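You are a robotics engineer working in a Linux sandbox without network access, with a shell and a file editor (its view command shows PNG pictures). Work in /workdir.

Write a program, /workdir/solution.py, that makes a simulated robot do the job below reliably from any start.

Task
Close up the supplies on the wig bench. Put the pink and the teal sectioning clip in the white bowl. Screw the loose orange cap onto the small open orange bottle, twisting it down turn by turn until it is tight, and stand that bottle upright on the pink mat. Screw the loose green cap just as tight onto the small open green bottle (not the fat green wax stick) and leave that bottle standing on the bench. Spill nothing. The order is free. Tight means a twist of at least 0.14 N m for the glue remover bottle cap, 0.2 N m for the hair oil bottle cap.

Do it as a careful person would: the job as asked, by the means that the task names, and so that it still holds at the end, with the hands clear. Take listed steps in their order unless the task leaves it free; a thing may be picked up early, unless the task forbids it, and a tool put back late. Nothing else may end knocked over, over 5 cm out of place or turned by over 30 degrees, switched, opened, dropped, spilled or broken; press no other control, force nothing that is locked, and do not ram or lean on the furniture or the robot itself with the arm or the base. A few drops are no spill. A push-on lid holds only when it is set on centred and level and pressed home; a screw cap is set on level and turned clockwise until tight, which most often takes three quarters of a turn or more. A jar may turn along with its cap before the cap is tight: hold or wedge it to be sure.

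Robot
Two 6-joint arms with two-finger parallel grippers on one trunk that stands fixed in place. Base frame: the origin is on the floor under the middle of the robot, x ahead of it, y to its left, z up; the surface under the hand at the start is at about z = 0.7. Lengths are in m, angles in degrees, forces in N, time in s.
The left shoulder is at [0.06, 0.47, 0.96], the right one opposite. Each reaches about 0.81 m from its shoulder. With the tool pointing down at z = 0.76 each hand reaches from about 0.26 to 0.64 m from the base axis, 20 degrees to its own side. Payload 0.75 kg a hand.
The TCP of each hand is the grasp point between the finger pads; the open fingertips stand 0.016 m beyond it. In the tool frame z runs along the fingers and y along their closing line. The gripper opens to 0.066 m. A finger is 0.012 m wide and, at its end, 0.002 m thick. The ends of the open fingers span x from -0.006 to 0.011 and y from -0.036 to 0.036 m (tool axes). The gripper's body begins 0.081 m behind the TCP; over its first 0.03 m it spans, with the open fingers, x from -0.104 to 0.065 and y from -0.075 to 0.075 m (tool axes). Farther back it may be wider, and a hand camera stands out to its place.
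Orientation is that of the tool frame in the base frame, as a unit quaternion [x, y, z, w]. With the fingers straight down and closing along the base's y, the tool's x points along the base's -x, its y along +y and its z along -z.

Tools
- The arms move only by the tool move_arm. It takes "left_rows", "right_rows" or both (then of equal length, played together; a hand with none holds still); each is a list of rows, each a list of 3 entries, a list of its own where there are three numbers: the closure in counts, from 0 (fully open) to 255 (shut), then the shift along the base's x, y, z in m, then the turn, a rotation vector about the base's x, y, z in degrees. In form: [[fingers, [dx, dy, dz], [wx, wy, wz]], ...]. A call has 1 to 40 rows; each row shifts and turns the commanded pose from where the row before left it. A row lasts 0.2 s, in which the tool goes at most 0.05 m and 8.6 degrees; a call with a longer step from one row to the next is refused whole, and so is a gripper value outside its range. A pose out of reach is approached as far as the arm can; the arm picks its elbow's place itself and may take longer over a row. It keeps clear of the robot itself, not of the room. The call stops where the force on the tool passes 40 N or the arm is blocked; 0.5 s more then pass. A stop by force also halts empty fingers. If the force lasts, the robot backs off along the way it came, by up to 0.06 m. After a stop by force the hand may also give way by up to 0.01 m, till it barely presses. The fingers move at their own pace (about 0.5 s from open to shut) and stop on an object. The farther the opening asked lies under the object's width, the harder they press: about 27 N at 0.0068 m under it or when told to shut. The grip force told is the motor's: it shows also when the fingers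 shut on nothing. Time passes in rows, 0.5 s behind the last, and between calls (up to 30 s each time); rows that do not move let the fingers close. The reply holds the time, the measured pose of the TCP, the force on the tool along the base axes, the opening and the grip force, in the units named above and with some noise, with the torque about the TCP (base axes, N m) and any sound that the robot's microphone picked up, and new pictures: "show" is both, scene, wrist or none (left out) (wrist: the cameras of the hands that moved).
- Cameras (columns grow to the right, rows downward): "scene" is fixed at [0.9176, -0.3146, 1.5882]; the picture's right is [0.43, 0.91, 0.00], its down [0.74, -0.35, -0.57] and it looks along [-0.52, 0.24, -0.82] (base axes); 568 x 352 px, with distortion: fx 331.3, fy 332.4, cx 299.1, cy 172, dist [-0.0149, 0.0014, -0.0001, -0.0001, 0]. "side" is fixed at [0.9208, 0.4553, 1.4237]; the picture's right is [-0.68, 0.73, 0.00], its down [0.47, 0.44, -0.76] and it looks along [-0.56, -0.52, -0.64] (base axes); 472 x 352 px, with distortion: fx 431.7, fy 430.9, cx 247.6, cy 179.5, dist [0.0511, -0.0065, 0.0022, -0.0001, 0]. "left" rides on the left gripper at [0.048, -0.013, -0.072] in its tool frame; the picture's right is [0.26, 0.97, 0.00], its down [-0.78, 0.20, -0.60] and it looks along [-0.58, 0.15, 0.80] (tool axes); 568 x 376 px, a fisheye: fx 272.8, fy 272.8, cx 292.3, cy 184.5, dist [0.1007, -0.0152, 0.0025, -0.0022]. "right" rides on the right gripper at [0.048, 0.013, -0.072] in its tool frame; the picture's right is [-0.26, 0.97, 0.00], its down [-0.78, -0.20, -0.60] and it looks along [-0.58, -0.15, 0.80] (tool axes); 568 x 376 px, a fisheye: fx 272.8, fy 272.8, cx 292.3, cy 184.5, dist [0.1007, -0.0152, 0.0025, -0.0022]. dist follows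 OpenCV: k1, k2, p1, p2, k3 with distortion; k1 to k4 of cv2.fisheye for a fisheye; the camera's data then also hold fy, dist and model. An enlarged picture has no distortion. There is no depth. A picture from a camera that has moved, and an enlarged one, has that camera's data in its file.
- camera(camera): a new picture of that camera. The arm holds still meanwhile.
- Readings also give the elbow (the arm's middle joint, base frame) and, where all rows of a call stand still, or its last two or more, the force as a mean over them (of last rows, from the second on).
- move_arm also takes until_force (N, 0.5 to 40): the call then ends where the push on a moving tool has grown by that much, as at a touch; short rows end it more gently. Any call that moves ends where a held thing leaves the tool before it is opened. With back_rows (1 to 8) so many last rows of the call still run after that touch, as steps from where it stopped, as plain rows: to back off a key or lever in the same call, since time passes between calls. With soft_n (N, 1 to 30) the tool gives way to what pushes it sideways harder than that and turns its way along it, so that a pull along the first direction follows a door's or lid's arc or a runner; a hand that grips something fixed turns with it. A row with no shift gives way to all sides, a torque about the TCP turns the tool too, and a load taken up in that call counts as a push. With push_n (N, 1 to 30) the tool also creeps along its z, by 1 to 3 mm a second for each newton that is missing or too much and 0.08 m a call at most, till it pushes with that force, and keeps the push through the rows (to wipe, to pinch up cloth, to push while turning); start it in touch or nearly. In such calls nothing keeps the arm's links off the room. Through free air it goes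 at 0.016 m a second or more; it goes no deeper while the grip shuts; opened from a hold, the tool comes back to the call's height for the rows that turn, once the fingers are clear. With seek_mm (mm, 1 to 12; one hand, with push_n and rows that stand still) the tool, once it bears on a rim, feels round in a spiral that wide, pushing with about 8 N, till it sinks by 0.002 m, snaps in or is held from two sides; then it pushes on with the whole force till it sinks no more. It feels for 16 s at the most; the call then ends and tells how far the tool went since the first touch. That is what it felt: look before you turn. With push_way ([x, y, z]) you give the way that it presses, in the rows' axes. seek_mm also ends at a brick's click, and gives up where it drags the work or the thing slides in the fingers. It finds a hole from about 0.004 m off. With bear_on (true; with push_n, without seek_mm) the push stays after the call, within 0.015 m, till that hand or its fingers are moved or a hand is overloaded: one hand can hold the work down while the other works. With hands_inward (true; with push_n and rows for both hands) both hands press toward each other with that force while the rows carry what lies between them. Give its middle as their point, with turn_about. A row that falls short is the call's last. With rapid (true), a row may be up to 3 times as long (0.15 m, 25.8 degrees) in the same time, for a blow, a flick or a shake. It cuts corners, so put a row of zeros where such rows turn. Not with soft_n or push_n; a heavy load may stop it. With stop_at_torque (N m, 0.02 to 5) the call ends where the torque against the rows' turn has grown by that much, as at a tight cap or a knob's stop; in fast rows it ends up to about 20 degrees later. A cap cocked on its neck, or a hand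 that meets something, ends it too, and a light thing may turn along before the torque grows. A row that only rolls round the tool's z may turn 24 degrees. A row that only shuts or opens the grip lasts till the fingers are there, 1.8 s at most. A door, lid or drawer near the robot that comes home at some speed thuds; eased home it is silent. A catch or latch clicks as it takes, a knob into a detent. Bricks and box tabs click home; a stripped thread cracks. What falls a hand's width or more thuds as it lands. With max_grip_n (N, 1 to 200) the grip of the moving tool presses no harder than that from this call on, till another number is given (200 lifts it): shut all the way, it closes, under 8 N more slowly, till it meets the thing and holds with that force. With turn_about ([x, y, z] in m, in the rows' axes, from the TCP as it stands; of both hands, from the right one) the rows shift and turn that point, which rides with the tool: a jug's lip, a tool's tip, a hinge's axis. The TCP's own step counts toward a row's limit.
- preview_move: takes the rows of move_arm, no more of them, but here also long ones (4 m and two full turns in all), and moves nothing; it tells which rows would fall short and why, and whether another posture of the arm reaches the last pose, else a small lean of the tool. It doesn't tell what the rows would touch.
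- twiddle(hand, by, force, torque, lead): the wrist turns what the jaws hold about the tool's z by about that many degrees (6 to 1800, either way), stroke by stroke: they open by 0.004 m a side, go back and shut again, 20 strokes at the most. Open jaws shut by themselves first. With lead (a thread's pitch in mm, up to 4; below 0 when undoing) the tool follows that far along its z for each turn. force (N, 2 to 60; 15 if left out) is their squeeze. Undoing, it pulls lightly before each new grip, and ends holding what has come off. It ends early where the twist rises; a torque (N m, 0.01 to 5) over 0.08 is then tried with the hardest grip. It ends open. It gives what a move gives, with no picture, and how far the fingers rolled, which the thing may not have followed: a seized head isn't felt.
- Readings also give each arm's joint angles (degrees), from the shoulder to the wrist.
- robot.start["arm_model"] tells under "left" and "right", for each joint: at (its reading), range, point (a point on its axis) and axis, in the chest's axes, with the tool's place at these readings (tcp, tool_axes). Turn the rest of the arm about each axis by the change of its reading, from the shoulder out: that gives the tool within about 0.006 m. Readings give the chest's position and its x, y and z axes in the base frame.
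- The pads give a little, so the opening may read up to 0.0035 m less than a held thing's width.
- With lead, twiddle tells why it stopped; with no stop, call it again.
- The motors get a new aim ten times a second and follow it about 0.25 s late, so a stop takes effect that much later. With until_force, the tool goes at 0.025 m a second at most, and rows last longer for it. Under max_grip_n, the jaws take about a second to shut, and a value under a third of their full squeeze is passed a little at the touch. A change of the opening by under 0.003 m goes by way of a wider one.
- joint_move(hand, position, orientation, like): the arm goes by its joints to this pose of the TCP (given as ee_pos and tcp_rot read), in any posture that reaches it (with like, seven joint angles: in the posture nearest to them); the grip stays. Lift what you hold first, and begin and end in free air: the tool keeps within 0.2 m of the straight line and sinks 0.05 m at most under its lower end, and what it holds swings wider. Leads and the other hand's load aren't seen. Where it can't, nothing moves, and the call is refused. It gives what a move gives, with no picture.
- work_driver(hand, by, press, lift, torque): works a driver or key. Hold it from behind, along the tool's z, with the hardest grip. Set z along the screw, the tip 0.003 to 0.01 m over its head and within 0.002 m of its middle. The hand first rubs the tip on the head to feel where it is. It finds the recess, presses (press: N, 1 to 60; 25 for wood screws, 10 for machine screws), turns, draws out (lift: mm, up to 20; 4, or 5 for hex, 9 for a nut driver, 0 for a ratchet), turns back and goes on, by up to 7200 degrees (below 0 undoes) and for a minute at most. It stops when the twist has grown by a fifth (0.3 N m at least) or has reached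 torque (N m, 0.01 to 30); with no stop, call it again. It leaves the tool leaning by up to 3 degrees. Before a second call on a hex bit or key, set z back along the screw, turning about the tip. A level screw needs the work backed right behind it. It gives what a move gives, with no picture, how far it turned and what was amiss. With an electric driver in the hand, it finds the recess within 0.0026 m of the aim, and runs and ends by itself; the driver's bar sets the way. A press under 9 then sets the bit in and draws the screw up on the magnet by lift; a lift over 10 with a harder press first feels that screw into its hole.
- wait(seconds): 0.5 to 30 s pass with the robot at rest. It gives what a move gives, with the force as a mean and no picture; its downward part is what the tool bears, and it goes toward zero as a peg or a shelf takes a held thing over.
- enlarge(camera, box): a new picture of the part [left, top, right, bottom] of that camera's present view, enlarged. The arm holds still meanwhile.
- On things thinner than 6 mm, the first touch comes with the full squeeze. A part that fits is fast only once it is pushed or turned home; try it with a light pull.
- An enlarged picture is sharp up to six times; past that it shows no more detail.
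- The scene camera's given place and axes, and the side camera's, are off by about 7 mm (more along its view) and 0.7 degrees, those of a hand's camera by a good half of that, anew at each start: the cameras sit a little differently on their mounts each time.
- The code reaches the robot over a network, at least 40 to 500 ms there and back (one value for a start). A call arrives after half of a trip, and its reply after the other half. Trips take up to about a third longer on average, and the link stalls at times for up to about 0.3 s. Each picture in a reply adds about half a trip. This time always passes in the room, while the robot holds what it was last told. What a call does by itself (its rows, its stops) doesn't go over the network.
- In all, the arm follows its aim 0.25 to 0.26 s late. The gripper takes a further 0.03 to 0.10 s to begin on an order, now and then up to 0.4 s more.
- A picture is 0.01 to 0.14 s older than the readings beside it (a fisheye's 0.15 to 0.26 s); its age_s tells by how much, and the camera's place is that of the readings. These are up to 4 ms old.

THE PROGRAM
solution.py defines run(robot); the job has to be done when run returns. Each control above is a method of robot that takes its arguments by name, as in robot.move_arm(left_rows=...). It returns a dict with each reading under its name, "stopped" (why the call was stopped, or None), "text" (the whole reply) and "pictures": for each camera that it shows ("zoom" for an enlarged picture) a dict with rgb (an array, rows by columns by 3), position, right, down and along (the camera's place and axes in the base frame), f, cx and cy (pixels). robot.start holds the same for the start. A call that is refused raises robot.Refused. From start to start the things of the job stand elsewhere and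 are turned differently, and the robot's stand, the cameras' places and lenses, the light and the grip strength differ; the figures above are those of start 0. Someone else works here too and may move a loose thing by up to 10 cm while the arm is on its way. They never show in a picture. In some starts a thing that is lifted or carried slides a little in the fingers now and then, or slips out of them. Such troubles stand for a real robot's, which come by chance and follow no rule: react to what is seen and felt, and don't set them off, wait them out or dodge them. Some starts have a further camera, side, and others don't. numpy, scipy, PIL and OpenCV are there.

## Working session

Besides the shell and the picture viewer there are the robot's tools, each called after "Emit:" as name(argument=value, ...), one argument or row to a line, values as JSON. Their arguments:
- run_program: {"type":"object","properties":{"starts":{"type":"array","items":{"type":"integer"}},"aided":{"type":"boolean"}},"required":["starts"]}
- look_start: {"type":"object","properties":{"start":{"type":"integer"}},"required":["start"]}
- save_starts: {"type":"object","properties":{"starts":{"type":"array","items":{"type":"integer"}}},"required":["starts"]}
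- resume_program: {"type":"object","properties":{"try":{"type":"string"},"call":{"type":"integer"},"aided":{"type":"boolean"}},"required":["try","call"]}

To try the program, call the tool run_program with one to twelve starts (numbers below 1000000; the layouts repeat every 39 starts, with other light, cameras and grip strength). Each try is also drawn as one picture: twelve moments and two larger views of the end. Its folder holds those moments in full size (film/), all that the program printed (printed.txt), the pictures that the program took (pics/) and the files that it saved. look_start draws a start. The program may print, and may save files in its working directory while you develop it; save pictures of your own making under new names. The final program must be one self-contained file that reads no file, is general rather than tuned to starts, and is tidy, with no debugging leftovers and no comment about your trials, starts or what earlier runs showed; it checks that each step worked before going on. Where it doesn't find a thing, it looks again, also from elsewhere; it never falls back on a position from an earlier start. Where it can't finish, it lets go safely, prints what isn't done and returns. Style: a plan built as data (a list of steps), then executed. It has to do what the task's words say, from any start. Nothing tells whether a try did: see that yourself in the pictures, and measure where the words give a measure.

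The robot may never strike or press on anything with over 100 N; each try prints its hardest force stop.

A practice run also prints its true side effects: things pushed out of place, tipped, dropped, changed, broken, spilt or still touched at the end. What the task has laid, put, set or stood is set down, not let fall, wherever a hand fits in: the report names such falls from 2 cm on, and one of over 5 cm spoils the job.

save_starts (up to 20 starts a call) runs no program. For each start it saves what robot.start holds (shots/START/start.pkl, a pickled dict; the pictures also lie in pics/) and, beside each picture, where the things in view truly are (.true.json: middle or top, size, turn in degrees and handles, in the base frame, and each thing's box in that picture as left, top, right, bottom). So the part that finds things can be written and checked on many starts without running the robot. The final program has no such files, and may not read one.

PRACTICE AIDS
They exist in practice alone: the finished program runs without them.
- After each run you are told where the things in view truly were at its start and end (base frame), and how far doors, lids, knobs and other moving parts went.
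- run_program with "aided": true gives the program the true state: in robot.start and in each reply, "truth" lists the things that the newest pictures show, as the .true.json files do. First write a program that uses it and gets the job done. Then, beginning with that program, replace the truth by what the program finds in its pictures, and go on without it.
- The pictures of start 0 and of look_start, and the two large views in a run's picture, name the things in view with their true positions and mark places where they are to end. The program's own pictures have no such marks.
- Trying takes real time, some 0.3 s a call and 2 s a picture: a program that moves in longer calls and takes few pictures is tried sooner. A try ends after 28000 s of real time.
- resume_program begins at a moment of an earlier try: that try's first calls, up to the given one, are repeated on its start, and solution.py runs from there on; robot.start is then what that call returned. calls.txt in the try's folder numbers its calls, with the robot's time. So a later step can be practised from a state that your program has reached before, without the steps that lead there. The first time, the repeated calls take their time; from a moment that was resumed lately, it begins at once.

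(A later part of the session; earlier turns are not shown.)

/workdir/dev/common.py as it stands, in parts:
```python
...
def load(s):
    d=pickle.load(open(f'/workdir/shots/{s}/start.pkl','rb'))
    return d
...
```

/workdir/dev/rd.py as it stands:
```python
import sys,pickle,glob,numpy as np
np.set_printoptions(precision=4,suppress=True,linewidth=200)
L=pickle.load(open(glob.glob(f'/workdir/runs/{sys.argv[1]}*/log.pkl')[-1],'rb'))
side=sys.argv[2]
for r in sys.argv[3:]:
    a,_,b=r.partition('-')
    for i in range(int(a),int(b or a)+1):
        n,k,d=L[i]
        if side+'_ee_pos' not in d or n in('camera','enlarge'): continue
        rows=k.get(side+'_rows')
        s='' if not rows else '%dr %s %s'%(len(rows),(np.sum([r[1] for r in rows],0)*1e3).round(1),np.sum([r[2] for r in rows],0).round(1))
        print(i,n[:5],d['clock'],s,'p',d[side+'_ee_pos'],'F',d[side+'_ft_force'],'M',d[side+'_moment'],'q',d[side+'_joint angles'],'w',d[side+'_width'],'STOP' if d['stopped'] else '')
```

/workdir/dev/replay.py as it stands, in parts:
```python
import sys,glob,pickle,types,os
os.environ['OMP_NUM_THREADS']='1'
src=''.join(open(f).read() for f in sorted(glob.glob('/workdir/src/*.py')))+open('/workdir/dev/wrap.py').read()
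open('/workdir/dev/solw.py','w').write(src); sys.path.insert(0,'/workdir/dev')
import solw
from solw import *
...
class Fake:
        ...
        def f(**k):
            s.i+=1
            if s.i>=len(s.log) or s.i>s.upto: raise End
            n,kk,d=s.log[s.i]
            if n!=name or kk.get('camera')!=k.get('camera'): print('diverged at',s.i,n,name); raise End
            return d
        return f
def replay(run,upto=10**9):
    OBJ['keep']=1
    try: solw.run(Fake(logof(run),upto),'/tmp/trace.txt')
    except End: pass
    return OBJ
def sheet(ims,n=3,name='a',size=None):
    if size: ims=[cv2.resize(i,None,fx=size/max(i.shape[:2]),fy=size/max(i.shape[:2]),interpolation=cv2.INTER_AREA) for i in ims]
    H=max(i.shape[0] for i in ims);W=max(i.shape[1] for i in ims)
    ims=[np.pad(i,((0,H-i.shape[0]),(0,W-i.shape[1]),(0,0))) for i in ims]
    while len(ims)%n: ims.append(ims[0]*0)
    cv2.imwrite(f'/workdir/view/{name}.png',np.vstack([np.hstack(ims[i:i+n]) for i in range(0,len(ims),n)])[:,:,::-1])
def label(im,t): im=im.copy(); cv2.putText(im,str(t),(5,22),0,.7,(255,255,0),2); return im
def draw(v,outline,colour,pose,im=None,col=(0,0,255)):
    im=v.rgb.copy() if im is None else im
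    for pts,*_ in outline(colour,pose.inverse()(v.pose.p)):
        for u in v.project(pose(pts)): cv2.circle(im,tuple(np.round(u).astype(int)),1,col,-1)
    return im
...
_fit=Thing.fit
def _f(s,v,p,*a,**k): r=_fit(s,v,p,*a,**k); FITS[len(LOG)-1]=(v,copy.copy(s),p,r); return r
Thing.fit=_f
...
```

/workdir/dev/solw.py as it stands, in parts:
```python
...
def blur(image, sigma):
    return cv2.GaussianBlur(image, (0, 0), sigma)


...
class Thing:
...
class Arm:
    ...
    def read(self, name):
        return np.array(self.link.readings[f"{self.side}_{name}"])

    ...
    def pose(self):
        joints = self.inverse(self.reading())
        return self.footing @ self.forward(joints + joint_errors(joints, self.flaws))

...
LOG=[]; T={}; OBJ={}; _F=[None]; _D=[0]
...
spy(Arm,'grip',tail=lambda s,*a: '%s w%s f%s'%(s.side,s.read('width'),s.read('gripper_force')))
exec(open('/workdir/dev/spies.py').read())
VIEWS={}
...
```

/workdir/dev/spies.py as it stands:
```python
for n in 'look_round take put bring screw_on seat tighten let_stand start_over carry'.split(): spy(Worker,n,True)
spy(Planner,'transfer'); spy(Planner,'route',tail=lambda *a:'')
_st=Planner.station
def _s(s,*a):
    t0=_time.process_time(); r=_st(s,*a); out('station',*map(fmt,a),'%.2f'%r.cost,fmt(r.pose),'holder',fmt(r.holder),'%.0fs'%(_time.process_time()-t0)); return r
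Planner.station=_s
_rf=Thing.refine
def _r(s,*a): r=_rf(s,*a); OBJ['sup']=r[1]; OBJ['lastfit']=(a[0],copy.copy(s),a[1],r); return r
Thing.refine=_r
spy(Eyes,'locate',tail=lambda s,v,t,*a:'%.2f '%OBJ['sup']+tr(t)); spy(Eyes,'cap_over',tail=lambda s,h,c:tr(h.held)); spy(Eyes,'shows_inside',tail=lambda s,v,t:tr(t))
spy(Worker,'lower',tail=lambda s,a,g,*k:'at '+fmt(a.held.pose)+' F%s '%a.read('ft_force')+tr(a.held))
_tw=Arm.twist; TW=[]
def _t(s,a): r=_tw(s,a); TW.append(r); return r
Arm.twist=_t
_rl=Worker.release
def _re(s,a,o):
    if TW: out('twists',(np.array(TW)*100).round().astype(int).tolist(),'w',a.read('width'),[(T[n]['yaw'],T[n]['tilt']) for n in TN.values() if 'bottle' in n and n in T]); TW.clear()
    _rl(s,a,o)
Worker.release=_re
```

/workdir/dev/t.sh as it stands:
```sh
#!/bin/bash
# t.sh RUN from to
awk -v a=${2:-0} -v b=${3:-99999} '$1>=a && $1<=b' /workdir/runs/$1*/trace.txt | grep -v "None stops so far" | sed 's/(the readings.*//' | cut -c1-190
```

```bash
cd /workdir; dev/t.sh 018_start0 205 274 | grep -E "lower|cap_over|locate orange cap|XX" | cut -c1-200; dev/t.sh 018_start0 385 397; echo; dev/t.sh 018_start12 410 417; python dev/rd.py 018_start12 left 409-417;  python dev/rd.py 018_start12 right 411-417; echo; dev/t.sh 018_start1 74 86 | grep -v "grip 0.0";python dev/rd.py 018_start1 right 84-86;  dev/t.sh 018_start1 196 208
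```

```text
211     locate orange cap (0.4528 0.0457 0.8134 y-47 t1) 0.012 [6] -> (0.4538 0.0458 0.8130 y-47 t1) 1.00 true [0.463, 0.038, 0.819] y-120.0 t1 
217    locate orange cap (0.4545 0.0455 0.8123 y-47 t0) 0.01 [6] -> (0.4578 0.0491 0.8173 y-47 t3) 0.85 true [0.464, 0.038, 0.819] y-123.0 t2 
217    cap_over right orange cap -> (0.0028 -0.0012 0.1128 y-121 t4) true [0.463, 0.039, 0.749] y5.0 t0 
222    locate orange cap (0.4540 0.0443 0.8098 y-47 t0) 0.01 [6] -> (0.4546 0.0458 0.8138 y-47 t3) 0.88 true [0.461, 0.035, 0.816] y-122.0 t2 
222    cap_over right orange cap -> (-0.0007 0.0004 0.1094 y-120 t3) true [0.463, 0.039, 0.749] y5.0 t0 
227    lower left (0.4544 0.0451 0.7835 y-47 t0) 0.0145 0.001 -> None at (0.4584 0.0410 0.7950 y-47 t2) F[-11.6  12.7  13.2] true [0.466, 0.032, 0.801] y-123.0 t3 
230    locate orange cap (0.4549 0.0439 0.8097 y-47 t1) 0.01 [6] -> (0.4569 0.0470 0.8157 y-47 t4) 1.00 true [0.462, 0.035, 0.816] y-125.0 t3 
230    cap_over right orange cap -> (0.0023 -0.0008 0.1130 y-121 t4) true [0.464, 0.038, 0.747] y5.0 t0 
238    locate orange cap (0.4555 0.0453 0.8122 y-48 t0) 0.01 [6] -> (0.4567 0.0449 0.8144 y-48 t4) 1.00 true [0.462, 0.033, 0.815] y-125.0 t2 
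238    cap_over right orange cap -> (0.0003 -0.0015 0.1112 y-121 t4) true [0.464, 0.038, 0.748] y5.0 t0 
247    lower left (0.4544 0.0451 0.7835 y-47 t0) 0.0145 0.001 -> None at (0.4590 0.0400 0.7974 y-47 t2) F[-4.4  5.2 17.3] true [0.465, 0.029, 0.801] y-125.0 t4 
251    locate orange cap (0.4546 0.0448 0.8118 y-47 t0) 0.01 [6] -> (0.4547 0.0441 0.8146 y-47 t3) 1.00 true [0.461, 0.033, 0.816] y-124.0 t2 
251    cap_over right orange cap -> (-0.0009 0.0009 0.1118 y-120 t3) true [0.464, 0.037, 0.747] y5.0 t0 
256    locate orange cap (0.4548 0.0475 0.8101 y-47 t0) 0.01 [6] -> (0.4566 0.0477 0.8135 y-47 t3) 0.81 true [0.462, 0.036, 0.814] y-125.0 t2 
256    cap_over right orange cap -> (0.0021 0.0002 0.1100 y-120 t3) true [0.464, 0.038, 0.748] y5.0 t0 
262    lower left (0.4544 0.0451 0.7835 y-47 t0) 0.0145 0.001 -> None at (0.4614 0.0386 0.7971 y-47 t2) F[ 7.6 -6.4 15.7] true [0.469, 0.028, 0.801] y-125.0 t4 
266    locate orange cap (0.4550 0.0448 0.8122 y-47 t0) 0.01 [6] -> (0.4569 0.0455 0.8156 y-47 t3) 1.00 true [0.462, 0.033, 0.816] y-124.0 t2 
266    cap_over right orange cap -> (-0.0001 -0.0010 0.1124 y-120 t3) true [0.463, 0.038, 0.747] y4.0 t0 
269    locate orange cap (0.4546 0.0447 0.8111 y-47 t0) 0.01 [6] -> (0.4559 0.0454 0.8143 y-47 t4) 1.00 true [0.462, 0.034, 0.815] y-124.0 t2 
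269    cap_over right orange cap -> (0.0005 -0.0009 0.1113 y-120 t3) true [0.464, 0.038, 0.748] y4.0 t0 
274    lower left (0.4544 0.0451 0.7835 y-47 t0) 0.0145 0.001 -> None at (0.4603 0.0399 0.7974 y-47 t2) F[ 5.  -5.7 17.9] true [0.466, 0.029, 0.801] y-125.0 t4 
274    XX seat left right orange cap the orange cap does not sink onto the neck
385    locate orange bottle (0.4302 0.0220 0.7000 y84 t0) 0.002 [6] -> (0.4305 0.0211 0.7042 y84 t1) 0.74 true [0.438, 0.016, 0.749] y-15.0 t0 
385    locate orange cap (0.4291 0.0219 0.8093 y-50 t0) 0.01 [6] -> (0.4294 0.0238 0.8133 y-50 t0) 0.79 true [0.438, 0.016, 0.818] y-143.0 t0 
385    cap_over right orange cap -> (-0.0001 0.0012 0.1091 y-134 t2) true [0.438, 0.016, 0.749] y-15.0 t0 
388    settle (0.4285 0.0237 0.8203 y-50 l12) 0.001 0.04 -> None left e[-0.2  0.6  0. ] 0.3 
390    lower left (0.4302 0.0220 0.7835 y-50 t0) 0.0145 0.001 -> None at (0.4300 0.0211 0.7840 y-50 t0) F[ 6.3 -9.2  7.8] true [0.439, 0.015, 0.793] y-143.0 t0 
392    grip 0.044 -> None left w0.0445 f0.0 
395   > tighten left right orange cap 0.14
396    grip 0.066 -> None left w0.0655 f0.1 
396    XX route left (0.4303 0.0230 0.8600 y120 l0) the left hand finds no free way
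396  > start_over
396   grip 0.066 -> None left w0.0655 f0.1 
396   > let_stand right (0.4302 0.0220 0.7000 y84 t0)

410    locate orange bottle (0.4463 0.0288 0.7000 y82 t0) 0.002 [6] -> (0.4483 0.0308 0.7025 y82 t1) 0.84 true [0.444, 0.031, 0.748] y153.0 t0 
410    locate orange cap (0.4481 0.0262 0.7835 y82 t0) 0.01 [6] -> (0.4488 0.0436 0.7944 y82 t3) 0.84 true [0.443, 0.031, 0.79] y-71.0 t0 
410    cap_over right orange cap -> (0.0118 -0.0000 0.0920 y1 t3) true [0.444, 0.031, 0.748] y153.0 t0 
410    XX tighten left right orange cap 0.14 the orange cap is not down tight (twist 0.35 N m, rim 92 mm high)
410  > start_over
411   grip 0.0641 -> None left w0.064 f0.0 
411   > let_stand right (0.4463 0.0288 0.7000 y82 t0)
413    grip 0.066 -> None right w0.0658 f0.0 
416   grip 0.066 -> None right w0.0658 f0.1 
416   > look_round
417    grip 0.066 -> None left w0.064 f0.0 
417    XX look_round joint_move was refused: it found no way there; nothing moved
417   grip 0.066 -> None left w0.064 f0.0 
417   grip 0.066 -> None right w0.0658 f0.0 
417   > look_round
417    grip 0.066 -> None left w0.064 f0.0 
417    XX look_round joint_move was refused: it found no way there; nothing moved
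417   grip 0.066 -> None left w0.064 f0.0 
417   grip 0.066 -> None right w0.0658 f0.0 
417   > look_round
417    grip 0.066 -> None left w0.064 f0.0 
417    XX look_round joint_move was refused: it found no way there; nothing moved
417  > start_over
417   grip 0.066 -> None left w0.064 f0.0 
417   grip 0.066 -> None right w0.0658 f0.0 
417   > look_round
417    grip 0.066 -> None left w0.064 f0.0 
417    XX look_round joint_move was refused: it found no way there; nothing moved
417   grip 0.066 -> None left w0.064 f0.0 
417   grip 0.066 -> None right w0.0658 f0.0 
417   > look_round
417    grip 0.066 -> None left w0.064 f0.0 
417    XX look_round joint_move was refused: it found no way there; nothing moved
417   grip 0.066 -> None left w0.064 f0.0 
417   grip 0.066 -> None right w0.0658 f0.0 
417   > look_round
417    grip 0.066 -> None left w0.064 f0.0 
417    XX look_round joint_move was refused: it found no way there; nothing moved
417  > start_over
417   grip 0.066 -> None left w0.064 f0.0 
417   grip 0.066 -> None right w0.0658 f0.0 
417   > look_round
417    grip 0.066 -> None left w0.064 f0.0 
417    XX look_round joint_move was refused: it found no way there; nothing moved
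417   grip 0.066 -> None left w0.064 f0.0 
417   grip 0.066 -> None right w0.0658 f0.0 
417   > look_round
417    grip 0.066 -> None left w0.064 f0.0 
417    XX look_round joint_move was refused: it found no way there; nothing moved
417   grip 0.066 -> None left w0.064 f0.0 
417   grip 0.066 -> None right w0.0658 f0.0 
417   > look_round
417    grip 0.066 -> None left w0.064 f0.0 
417    XX look_round joint_move was refused: it found no way there; nothing moved
417  > start_over
417   grip 0.066 -> None left w0.064 f0.0 
417   grip 0.066 -> None right w0.0658 f0.0 
417   > look_round
417    grip 0.066 -> None left w0.064 f0.0 
417    XX look_round joint_move was refused: it found no way there; nothing moved
417   grip 0.066 -> None left w0.064 f0.0 
417   grip 0.066 -> None right w0.0658 f0.0 
417   > look_round
417    grip 0.066 -> None left w0.064 f0.0 
417    XX look_round joint_move was refused: it found no way there; nothing moved
417   grip 0.066 -> None left w0.064 f0.0 
417   grip 0.066 -> None right w0.0658 f0.0 
417   > look_round
417    grip 0.066 -> None left w0.064 f0.0 
417    XX look_round joint_move was refused: it found no way there; nothing moved
417  > start_over
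417   grip 0.066 -> None left w0.064 f0.0 
417   grip 0.066 -> None right w0.0658 f0.0 
417   > look_round
417    grip 0.066 -> None left w0.064 f0.0 
417    XX look_round joint_move was refused: it found no way there; nothing moved
417   grip 0.066 -> None left w0.064 f0.0 
417   grip 0.066 -> None right w0.0658 f0.0 
417   > look_round
417    grip 0.066 -> None left w0.064 f0.0 
417    XX look_round joint_move was refused: it found no way there; nothing moved
417   grip 0.066 -> None left w0.064 f0.0 
417   grip 0.066 -> None right w0.0658 f0.0 
417   > look_round
417    grip 0.066 -> None left w0.064 f0.0 
417    XX look_round joint_move was refused: it found no way there; nothing moved
417  > start_over
417   grip 0.066 -> None left w0.064 f0.0 
417   grip 0.066 -> None right w0.0658 f0.0 
417   > look_round
417    grip 0.066 -> None left w0.064 f0.0 
417    XX look_round joint_move was refused: it found no way there; nothing moved
417   grip 0.066 -> None left w0.064 f0.0 
417   grip 0.066 -> None right w0.0658 f0.0 
417   > look_round
417    grip 0.066 -> None left w0.064 f0.0 
417    XX look_round joint_move was refused: it found no way there; nothing moved
417   grip 0.066 -> None left w0.064 f0.0 
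417   grip 0.066 -> None right w0.0658 f0.0 
417   > look_round
417    grip 0.066 -> None left w0.064 f0.0 
417    XX look_round joint_move was refused: it found no way there; nothing moved
417  > start_over
417   grip 0.066 -> None left w0.064 f0.0 
417   grip 0.066 -> None right w0.0658 f0.0 
417   > look_round
417    grip 0.066 -> None left w0.064 f0.0 
417    XX look_round joint_move was refused: it found no way there; nothing moved
417   grip 0.066 -> None left w0.064 f0.0 
417   grip 0.066 -> None right w0.0658 f0.0 
417   > look_round
417    grip 0.066 -> None left w0.064 f0.0 
417    XX look_round joint_move was refused: it found no way there; nothing moved
417   grip 0.066 -> None left w0.064 f0.0 
417   grip 0.066 -> None right w0.0658 f0.0 
417   > look_round
417    grip 0.066 -> None left w0.064 f0.0 
417    XX look_round joint_move was refused: it found no way there; nothing moved
417  > start_over
417   grip 0.066 -> None left w0.064 f0.0 
417   grip 0.066 -> None right w0.0658 f0.0 
417   > look_round
417    grip 0.066 -> None left w0.064 f0.0 
417    XX look_round joint_move was refused: it found no way there; nothing moved
417   grip 0.066 -> None left w0.064 f0.0 
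417   grip 0.066 -> None right w0.0658 f0.0 
417   > look_round
417    grip 0.066 -> None left w0.064 f0.0 
417    XX look_round joint_move was refused: it found no way there; nothing moved
417   grip 0.066 -> None left w0.064 f0.0 
417   grip 0.066 -> None right w0.0658 f0.0 
417   > look_round
417    grip 0.066 -> None left w0.064 f0.0 
417    XX look_round joint_move was refused: it found no way there; nothing moved
417  > start_over
417   grip 0.066 -> None left w0.064 f0.0 
417   grip 0.066 -> None right w0.0658 f0.0 
417   > look_round
417    grip 0.066 -> None left w0.064 f0.0 
417    XX look_round joint_move was refused: it found no way there; nothing moved
417   grip 0.066 -> None left w0.064 f0.0 
417   grip 0.066 -> None right w0.0658 f0.0 
417   > look_round
417    grip 0.066 -> None left w0.064 f0.0 
417    XX look_round joint_move was refused: it found no way there; nothing moved
417   grip 0.066 -> None left w0.064 f0.0 
417   grip 0.066 -> None right w0.0658 f0.0 
417   > look_round
417    grip 0.066 -> None left w0.064 f0.0 
417    XX look_round joint_move was refused: it found no way there; nothing moved
417  > start_over
417   grip 0.066 -> None left w0.064 f0.0 
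417   grip 0.066 -> None right w0.0658 f0.0 
417   > look_round
417    grip 0.066 -> None left w0.064 f0.0 
417    XX look_round joint_move was refused: it found no way there; nothing moved
417   grip 0.066 -> None left w0.064 f0.0 
417   grip 0.066 -> None right w0.0658 f0.0 
417   > look_round
417    grip 0.066 -> None left w0.064 f0.0 
417    XX look_round joint_move was refused: it found no way there; nothing moved
417   grip 0.066 -> None left w0.064 f0.0 
417   grip 0.066 -> None right w0.0658 f0.0 
417   > look_round
417    grip 0.066 -> None left w0.064 f0.0 
417    XX look_round joint_move was refused: it found no way there; nothing moved
417  > start_over
417   grip 0.066 -> None left w0.064 f0.0 
417   grip 0.066 -> None right w0.0658 f0.0 
417   > look_round
417    grip 0.066 -> None left w0.064 f0.0 
417    XX look_round joint_move was refused: it found no way there; nothing moved
417   grip 0.066 -> None left w0.064 f0.0 
417   grip 0.066 -> None right w0.0658 f0.0 
417   > look_round
417    grip 0.066 -> None left w0.064 f0.0 
417    XX look_round joint_move was refused: it found no way there; nothing moved
417   grip 0.066 -> None left w0.064 f0.0 
417   grip 0.066 -> None right w0.0658 f0.0 
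417   > look_round
417    grip 0.066 -> None left w0.064 f0.0 
417    XX look_round joint_move was refused: it found no way there; nothing moved
409 move_ 514.8 1r [ -1.5   1.1 -13.8] [1.1 0.8 0. ] p [0.4452, 0.022, 0.8633] F [-14.7, 16.7, -3.4] M [-0.19, -0.27, -0.03] q [49.7, 55.4, 0.0, 38.2, -1.2, 83.3, 157.5] w 0.0441 
411 move_ 516.5 1r [0. 0. 0.] [0. 0. 0.] p [0.4456, 0.0212, 0.8649] F [-15.9, 18.6, -3.4] M [-0.23, -0.26, -0.04] q [49.7, 55.4, 0.0, 37.9, -1.2, 83.5, 157.5] w 0.064 
412 move_ 517.7  p [0.4457, 0.0211, 0.8651] F [-14.4, 17.8, -3.8] M [-0.22, -0.25, -0.01] q [49.7, 55.4, 0.0, 37.8, -1.2, 83.5, 157.5] w 0.064 
413 move_ 518.8  p [0.4458, 0.021, 0.8653] F [-12.9, 14.5, -2.9] M [-0.21, -0.29, -0.03] q [49.7, 55.4, 0.0, 37.8, -1.2, 83.5, 157.5] w 0.064 
414 move_ 520.5  p [0.4458, 0.0211, 0.8658] F [-10.8, 13.3, -2.4] M [-0.2, -0.21, -0.03] q [49.7, 55.4, 0.0, 37.7, -1.2, 83.5, 157.5] w 0.064 
415 move_ 522.2  p [0.4459, 0.021, 0.8659] F [-9.8, 10.5, -2.1] M [-0.21, -0.22, -0.02] q [49.8, 55.4, 0.0, 37.6, -1.2, 83.5, 157.5] w 0.064 
416 move_ 523.2  p [0.4459, 0.021, 0.866] F [-7.7, 9.5, -2.7] M [-0.13, -0.18, -0.01] q [49.8, 55.4, 0.0, 37.6, -1.2, 83.5, 157.5] w 0.064 
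417 move_ 524.1 1r [0. 0. 0.] [0. 0. 0.] p [0.4459, 0.0209, 0.8661] F [-9.1, 8.9, -1.7] M [-0.17, -0.2, -0.04] q [49.8, 55.4, 0.0, 37.6, -1.2, 83.5, 157.5] w 0.064 
411 move_ 516.5  p [0.4515, 0.0189, 0.7697] F [0.3, -0.5, -1.3] M [0.06, 0.0, 0.0] q [39.8, 62.6, 0.0, 83.7, -48.0, -57.7, 24.3] w 0.0318 
412 move_ 517.7 2r [ -0.2  -3.  -11.9] [0.2 0.1 0.2] p [0.4504, 0.0188, 0.7678] F [-11.7, -8.2, 11.7] M [-0.53, 0.12, -0.12] q [39.8, 63.0, 0.0, 83.5, -47.9, -58.3, 23.8] w 0.0318 
413 move_ 518.8 1r [0. 0. 0.] [0. 0. 0.] p [0.4504, 0.0181, 0.7667] F [-12.0, -8.5, 10.1] M [-0.41, 0.09, -0.23] q [39.7, 63.3, 0.0, 83.4, -48.0, -58.5, 23.8] w 0.0658 
414 move_ 520.5 5r [ -3.1 -32.8  26.1] [ 0.8 -1.8  0.2] p [0.4457, -0.0149, 0.7742] F [12.1, 10.1, -13.6] M [-0.46, 0.09, -0.24] q [36.7, 59.6, 0.0, 91.1, -49.4, -62.3, 21.0] w 0.0658 
415 move_ 522.2 5r [-4.5 -4.  91.6] [-0.4  0.7 -0. ] p [0.444, -0.0165, 0.8687] F [11.7, 8.9, -11.6] M [0.42, -0.07, 0.15] q [36.6, 44.5, 0.0, 98.4, -53.1, -57.8, 28.3] w 0.0658 
416 move_ 523.2 1r [-1.2  1.8 -7.9] [-0.1  0.2  0.3] p [0.4438, -0.0165, 0.8687] F [3.2, 2.3, -4.1] M [0.26, -0.01, 0.14] q [36.6, 44.5, 0.0, 98.5, -53.1, -57.8, 28.3] w 0.0658 
417 move_ 524.1  p [0.4438, -0.0165, 0.8687] F [4.1, 1.0, -4.3] M [0.24, -0.04, 0.12] q [36.6, 44.5, 0.0, 98.5, -53.1, -57.8, 28.3] w 0.0658 

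75    view right -> _ 0.66 [-2.3 -1.7 -0.3  0.   0.1 -0.1] > [-1.  -0.6 -0.3  0.1  0.  -0. ]  
76    fit (0.3038 -0.2052 0.7000 y14 t0) -> [(0.3046 -0.2032 0.7007 y14 t0) 0.923] right teal clip true [0.299, -0.214, 0.712] yNone tNone 
79    settle (0.2981 -0.2145 0.7555 y14 l0) 0.003 -> None right e[0.9 0.4 0.2] 0.5 
80    fit (0.3046 -0.2032 0.7000 y14 t0) -> [(0.3044 -0.2033 0.7009 y14 t0) 0.942] right teal clip true [0.299, -0.214, 0.712] yNone tNone 
82    settle (0.2962 -0.2074 0.7222 y14 l0) -> None right e[1.  0.2 0.5] 0.2 
83    fit (0.3044 -0.2033 0.7000 y14 t0) -> [(0.3041 -0.2033 0.7005 y14 t0) 0.815] right teal clip true [0.299, -0.214, 0.712] yNone tNone 
84    grip 0 -> None right w0.0112 f26.1 
85   > put right [19] white bowl
85    > carry right [19] 0.07 [pink clip]
85     route right (0.2612 -0.0893 0.8291 y99 l-29) -> [(0.2460 -0.2181 0.7459 y14 l1) (0.3965 -0.1379 0.8045 y63 l-22) (0.2612 -0.0893 0.8291 y99 l-29) (0.2612 -0.0893 0.8291 y99 l-29)]  
86     !! move_arm None right hand out of reach, approached as far as the arm can: row 1 (row 1: the arm would meet the robot's body; short by 0.003 m and 0.0 degrees)
86     XX carry right [19] 0.07 [pink clip] the right arm stopped: out of reach
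86  > start_over
86   > put right [2443]
86    > carry right [2443] 0.015 []
86     route right (0.2542 -0.2335 0.7371 y59 l0) -> [(0.2461 -0.2176 0.7495 y14 l1) (0.2502 -0.2255 0.7495 y37 l1) (0.2542 -0.2335 0.7495 y59 l0) (0.2542 -0.2335 0.7371 y59 l0)]  
75    settle (0.3418 -0.1104 0.7219 y-3 l15) -> None right e[ 0.4 -0.5  1. ] 0.5 
76    fit (0.3277 -0.1075 0.7000 y-3 t0) -> [(0.3292 -0.1078 0.6996 y-3 t0) 0.84] right teal clip true [0.319, -0.101, 0.712] yNone tNone 
77    grip 0 -> None right w0.0109 f33.4 
78   > put right [19] white bowl
78    > carry right [19] 0.07 [pink clip]
78     route right (0.2487 -0.0111 0.8200 y99 l-14) -> [(0.4071 -0.1139 0.8180 y-4 l15) (0.3551 -0.0205 0.8180 y48 l1) (0.2487 -0.0111 0.8200 y99 l-14) (0.2487 -0.0111 0.8200 y99 l-14)]  
83    fit (0.2589 -0.0164 0.7000 y0 t0) -> [(0.2627 -0.0192 0.7000 y0 t0) 1] right white bowl true [0.257, -0.011, 0.729] y-1.0 t0 
85    settle (0.2525 -0.0139 0.7580 y99 l-14) 0.002 0.04 -> None right e[ 0.1 -1.2  0.8] 0.6 
84 move_ 113.0 9r [  3.1  -7.6 -74.1] [-1.6  0.8 -0.1] p [0.2412, -0.0036, 0.7567] F [2.6, 6.8, 4.9] M [-0.4, 0.27, -0.03] q [67.0, 56.7, 0.0, 58.3, 4.6, 81.1, -34.6] w 0.0109 
85 move_ 113.9 1r [ 1.   5.7 12.8] [ 1.2 -0.6  0.1] p [0.2416, -0.0042, 0.7566] F [1.2, 4.1, -1.6] M [-0.15, 0.17, 0.03] q [67.0, 56.7, 0.0, 58.3, 4.3, 81.2, -34.6] w 0.0109 
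86 move_ 115.4 4r [  1.5  -0.2 -21.1] [-0.1  0.1 -0.9] p [0.2427, -0.002, 0.7457] F [-7.0, -16.5, 6.0] M [-0.44, 0.1, 0.11] q [66.9, 58.1, 0.0, 57.7, 4.6, 79.9, -34.2] w 0.0109 
196    fit (0.4424 0.0313 0.7000 y83 t0) -> [(0.4424 0.0330 0.7026 y83 t1) 0.838] right orange bottle true [0.432, 0.023, 0.746] y-64.0 t0 
198    settle (0.4411 0.0257 0.7621 y83 l80) -> None right e[-0.2  0.3 -0.2] 0.3 
199    fit (0.4424 0.0330 0.7000 y83 t0) -> [(0.4497 0.0501 0.7007 y83 t1) 0.466] right orange bottle true [0.432, 0.023, 0.746] y-64.0 t0 
201    settle (0.4483 0.0428 0.7601 y83 l79) -> None right e[ 0.2 -0.5 -0.9] 0.4 
202    fit (0.4497 0.0501 0.7000 y83 t0) -> [(0.4425 0.0491 0.7016 y83 t0) 0.544] right orange bottle true [0.432, 0.023, 0.746] y-64.0 t0 
206    settle (0.4420 0.0411 0.7610 y83 l80) -> None right e[ 0.4 -0.3 -1.2] 0.2 
207    fit (0.4425 0.0491 0.7000 y83 t0) -> [(0.4443 0.0491 0.7011 y83 t0) 0.553] right orange bottle true [0.432, 0.023, 0.746] y-64.0 t0 
208    grip 0 -> None right w0.0284 f26.5 
208    XX take right orange bottle (-0.0079 0.0000 0.0594 y0 l80) the fingers did not close on the orange bottle
208  > start_over
208   grip 0.066 -> None left w0.0659 f0.0 
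196    settle (0.4471 0.0275 0.8326 y-49 l12) -> None left e[-0.4  0.4  0.2] 0.2 
197    locate orange bottle (0.4479 0.0281 0.7000 y72 t0) 0.002 [6] -> (0.4487 0.0292 0.7025 y72 t1) 0.72 true [0.445, 0.032, 0.749] y159.0 t0 
197    locate orange cap (0.4475 0.0285 0.8112 y-49 t0) 0.01 [6] -> (0.4438 0.0294 0.8111 y-49 t1) 0.86 true [0.44, 0.034, 0.821] y-140.0 t0 
197    cap_over right orange cap -> (-0.0028 0.0051 0.1086 y-121 t1) true [0.445, 0.032, 0.749] y159.0 t0 
199    settle (0.4524 0.0290 0.8352 y-49 l12) -> None left e[0.6 0.5 0.8] 0.3 
200    locate orange bottle (0.4479 0.0281 0.7000 y72 t0) 0.002 [6] -> (0.4487 0.0292 0.7026 y72 t1) 0.74 true [0.445, 0.032, 0.749] y159.0 t0 
200    locate orange cap (0.4484 0.0285 0.8118 y-49 t0) 0.01 [6] -> (0.4506 0.0330 0.8164 y-49 t1) 0.93 true [0.447, 0.035, 0.824] y-140.0 t0 
200    cap_over right orange cap -> (0.0026 -0.0002 0.1139 y-121 t1) true [0.445, 0.032, 0.749] y159.0 t0 
207    settle (0.4519 0.0270 0.8201 y-49 l12) 0.001 0.04 -> None left e[-0.   0.3 -0.8] 0.0 
```

```bash
cd /workdir; cat > dev/t.sh <<'E'
#!/bin/bash
# t.sh RUN from to [maxlines]
awk -v a=${2:-0} -v b=${3:-99999} '$1>=a && $1<=b && !s[$0]++' /workdir/runs/$1/trace.txt | grep -vE "grip 0.0|  route" | cut -c1-190 | head -${4:-70}
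E
cat > dev/dump.py <<'E'
# replays a run with ITS OWN solution.py and stores all fits (view, thing, start pose, result) in /tmp/fits_RUN.pkl
import sys,os,pickle,importlib.util
os.environ['OMP_NUM_THREADS']='1'
run=sys.argv[1]; os.environ['SRC']=f'/workdir/runs/{run}/solution.py'
sys.path.insert(0,'/workdir/dev')
from replay import *
ALL=[]
_r0=Thing.refine
def _r1(s,v,p,l):
    r=_r0(s,v,p,l); w=copy.copy(v); w.tones=None; w.free=w.free>0
    ALL.append((len(LOG)-1,w,s.colour,s.shape.name,s.shape.outline.__name__,p,r,dict(T),{k:(a.pose(),a.read('width')) for k,a in OBJ['Eyes'].arms.items()} if 'Eyes' in OBJ else None)); return r
Thing.refine=_r1; Thing.fit=_fit if False else Thing.fit
import replay as R; R.KEEP[0]=0
sys.stdout=open('/dev/null','w')
replay(run,int(sys.argv[2]) if len(sys.argv)>2 else 10**9,0)
pickle.dump(ALL,open(f'/workdir/cache/fits_{run}.pkl','wb'))
E
python - <<'E'
s=open('/workdir/dev/replay.py').read()
s=s.replace("open('/workdir/dev/solw.py','w').write(src); sys.path.insert(0,'/workdir/dev')\nimport solw","if 'SRC' in os.environ: src=open(os.environ['SRC']).read()\nsolw=sys.modules['solw']=types.ModuleType('solw'); open('/tmp/solw%d.py'%os.getpid(),'w').write(src); exec(compile(src,'/tmp/solw%d.py'%os.getpid(),'exec'),solw.__dict__)")
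s=s.replace("def replay(run,upto=10**9):\n    OBJ['keep']=1","KEEP=[1]\ndef replay(run,upto=10**9,keep=1):\n    OBJ['keep']=keep")
s=s.replace("FITS[len(LOG)-1]=","FITS[(len(LOG)-1)*KEEP[0]]=")
open('/workdir/dev/replay.py','w').write(s)
E
(python dev/dump.py 018_start0 390 &  python dev/dump.py 018_start1 424; wait; python dev/dump.py 018_start12 410) 2>&1 | tail; ls -la cache/fits*
cat > dev/fits.py <<'E'
import sys; sys.path.insert(0,'/workdir/dev')
from replay import *
_C={}
def fits(run):
    if run not in _C: _C[run]=pickle.load(open(f'/workdir/cache/fits_{run}.pkl','rb'))
    return _C[run]
def thaw(w):
    v=copy.copy(w); v.free=w.free.astype(np.float32)
    red,green,blue=cv2.split(np.log(blur(v.rgb.astype(np.float32),.6)+20)); v.tones=cv2.merge([(red+green+blue)/3,red-green,blue-green]); return v
def show(run,i):
    im=None; t=''
    last={f[3]:f for f in fits(run) if f[0]==i}
    for k,w,c,n,o,p,(P,s),*_ in last.values():
        im=draw(w,getattr(solw,o),c,P,im); t+=' %.2f'%s
    im[cv2.Canny((w.free*255).astype(np.uint8),50,100)>0]=(255,0,0)
    return label(im,str(i)+t)
if __name__=='__main__':
    ims=[]
    for a in sys.argv[1:]:
        if '_' in a: run=a
        else: ims.append(show(run,int(a)))
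    sheet(ims,3,size=500)
E
python dev/fits.py 018_start0 222 238 018_start12 340 018_start1 199 273 423
```

```text
  File "/workdir/dev/dump.py", line 15, in <module>
    replay(run,int(sys.argv[2]) if len(sys.argv)>2 else 10**9,0)
    ~~~~~~^^^^^^^^^^^^^^^^^^^^^^^^^^^^^^^^^^^^^^^^^^^^^^^^^^^^^^
  File "/workdir/dev/replay.py", line 23, in replay
    try: solw.run(Fake(logof(run),upto),'/tmp/trace.txt')
                       ~~~~~^^^^^
  File "/workdir/dev/replay.py", line 8, in logof
    def logof(run): return pickle.load(open(glob.glob(f'/workdir/runs/{run}/log.pkl')[-1],'rb'))
                                            ~~~~~~~~~~~~~~~~~~~~~~~~~~~~~~~~~~~~~~~~~^^^^
IndexError: list index out of rangels: cannot access 'cache/fits*': No such file or directory
Traceback (most recent call last):
  File "/workdir/dev/fits.py", line 21, in <module>
    else: ims.append(show(run,int(a)))
                     ~~~~^^^^^^^^^^^^
  File "/workdir/dev/fits.py", line 12, in show
    last={f[3]:f for f in fits(run) if f[0]==i}
                          ~~~~^^^^^
  File "/workdir/dev/fits.py", line 5, in fits
    if run not in _C: _C[run]=pickle.load(open(f'/workdir/cache/fits_{run}.pkl','rb'))
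                                          ~~~~^^^^^^^^^^^^^^^^^^^^^^^^^^^^^^^^^^^^^^^
FileNotFoundError: [Errno 2] No such file or directory: '/workdir/cache/fits_018_start0.pkl'
```

View /workdir/view/a.png

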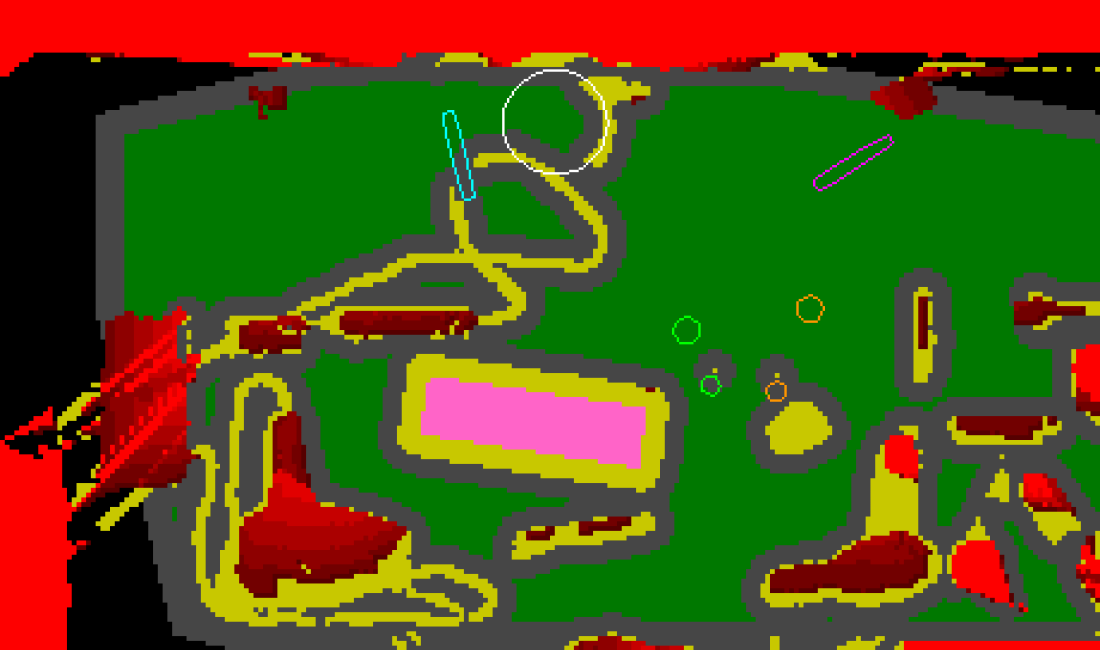

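```bash
cd /workdir; ls -la runs/018_start0 runs/017_start1 | cut -c20-; ls runs/018_start0/pics | wc -l; ls runs/018_start0/pics | sed -n 1,14p; ls runs/018*/log.pkl; du -sh runs; df -h /workdir | tail -1; head -3 runs/018_start0/calls.txt | cut -c1-200
```

```text
 agent      4096 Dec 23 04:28 .
 agent      4096 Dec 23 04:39 ..
 agent     22236 Jan  1  1970 calls.txt
 agent      4096 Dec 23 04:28 film
 agent   1633222 Jan  1  1970 film.png
 agent 306619634 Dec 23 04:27 log.pkl
 agent     36864 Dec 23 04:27 pics
 agent      3637 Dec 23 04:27 printed.txt
 agent     78771 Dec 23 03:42 solution.py
 agent    121357 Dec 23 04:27 trace.txt



 agent     4096 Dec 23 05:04 .
 agent     4096 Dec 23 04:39 ..
 agent     8606 Jan  1  1970 calls.txt
 agent     4096 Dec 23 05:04 film
 agent  1516507 Jan  1  1970 film.png
 agent 94842102 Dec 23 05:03 log.pkl
 agent    12288 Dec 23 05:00 pics
 agent     4337 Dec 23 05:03 printed.txt
 agent    82495 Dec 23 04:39 solution.py
 agent    42220 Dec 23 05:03 trace.txt
228
000_left.json
000_left.png
000_right.json
000_right.png
000_scene.json
000_scene.png
000_side.json
000_side.png
001_zoom.json
001_zoom.png
002_zoom.json
002_zoom.png
003_zoom.json
003_zoom.png
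runs/018_start0/log.pkl
runs/018_start1/log.pkl
runs/018_start12/log.pkl
1.5G	runs
/dev/vda        252G  3.1G   79G   4% /
1 0.5 s enlarge
2 0.8 s enlarge
3 1.3 s enlarge
```

```bash
cd /workdir; sed -i 's/^run=sys.argv\[1\]; os.environ\[.SRC.\]=f.\/workdir\/runs\/{run}/RUN=sys.argv[1]; os.environ["SRC"]=f'"'"'\/workdir\/runs\/{RUN}/; s/^replay(run,/replay(RUN,/; s/fits_{run}/fits_{RUN}/' dev/dump.py
(python dev/dump.py 018_start0 390 &  python dev/dump.py 018_start1 424; wait; python dev/dump.py 018_start12 410) 2>&1 | tail -5; ls -la cache/fits* && python dev/fits.py 018_start0 222 238 018_start12 340 018_start1 199 273 423
```

```text
-rw-r--r-- 1 agent agent 102565551 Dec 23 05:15 cache/fits_018_start0.pkl
-rw-r--r-- 1 agent agent 110683585 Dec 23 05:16 cache/fits_018_start1.pkl
-rw-r--r-- 1 agent agent  88480818 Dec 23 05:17 cache/fits_018_start12.pkl
```

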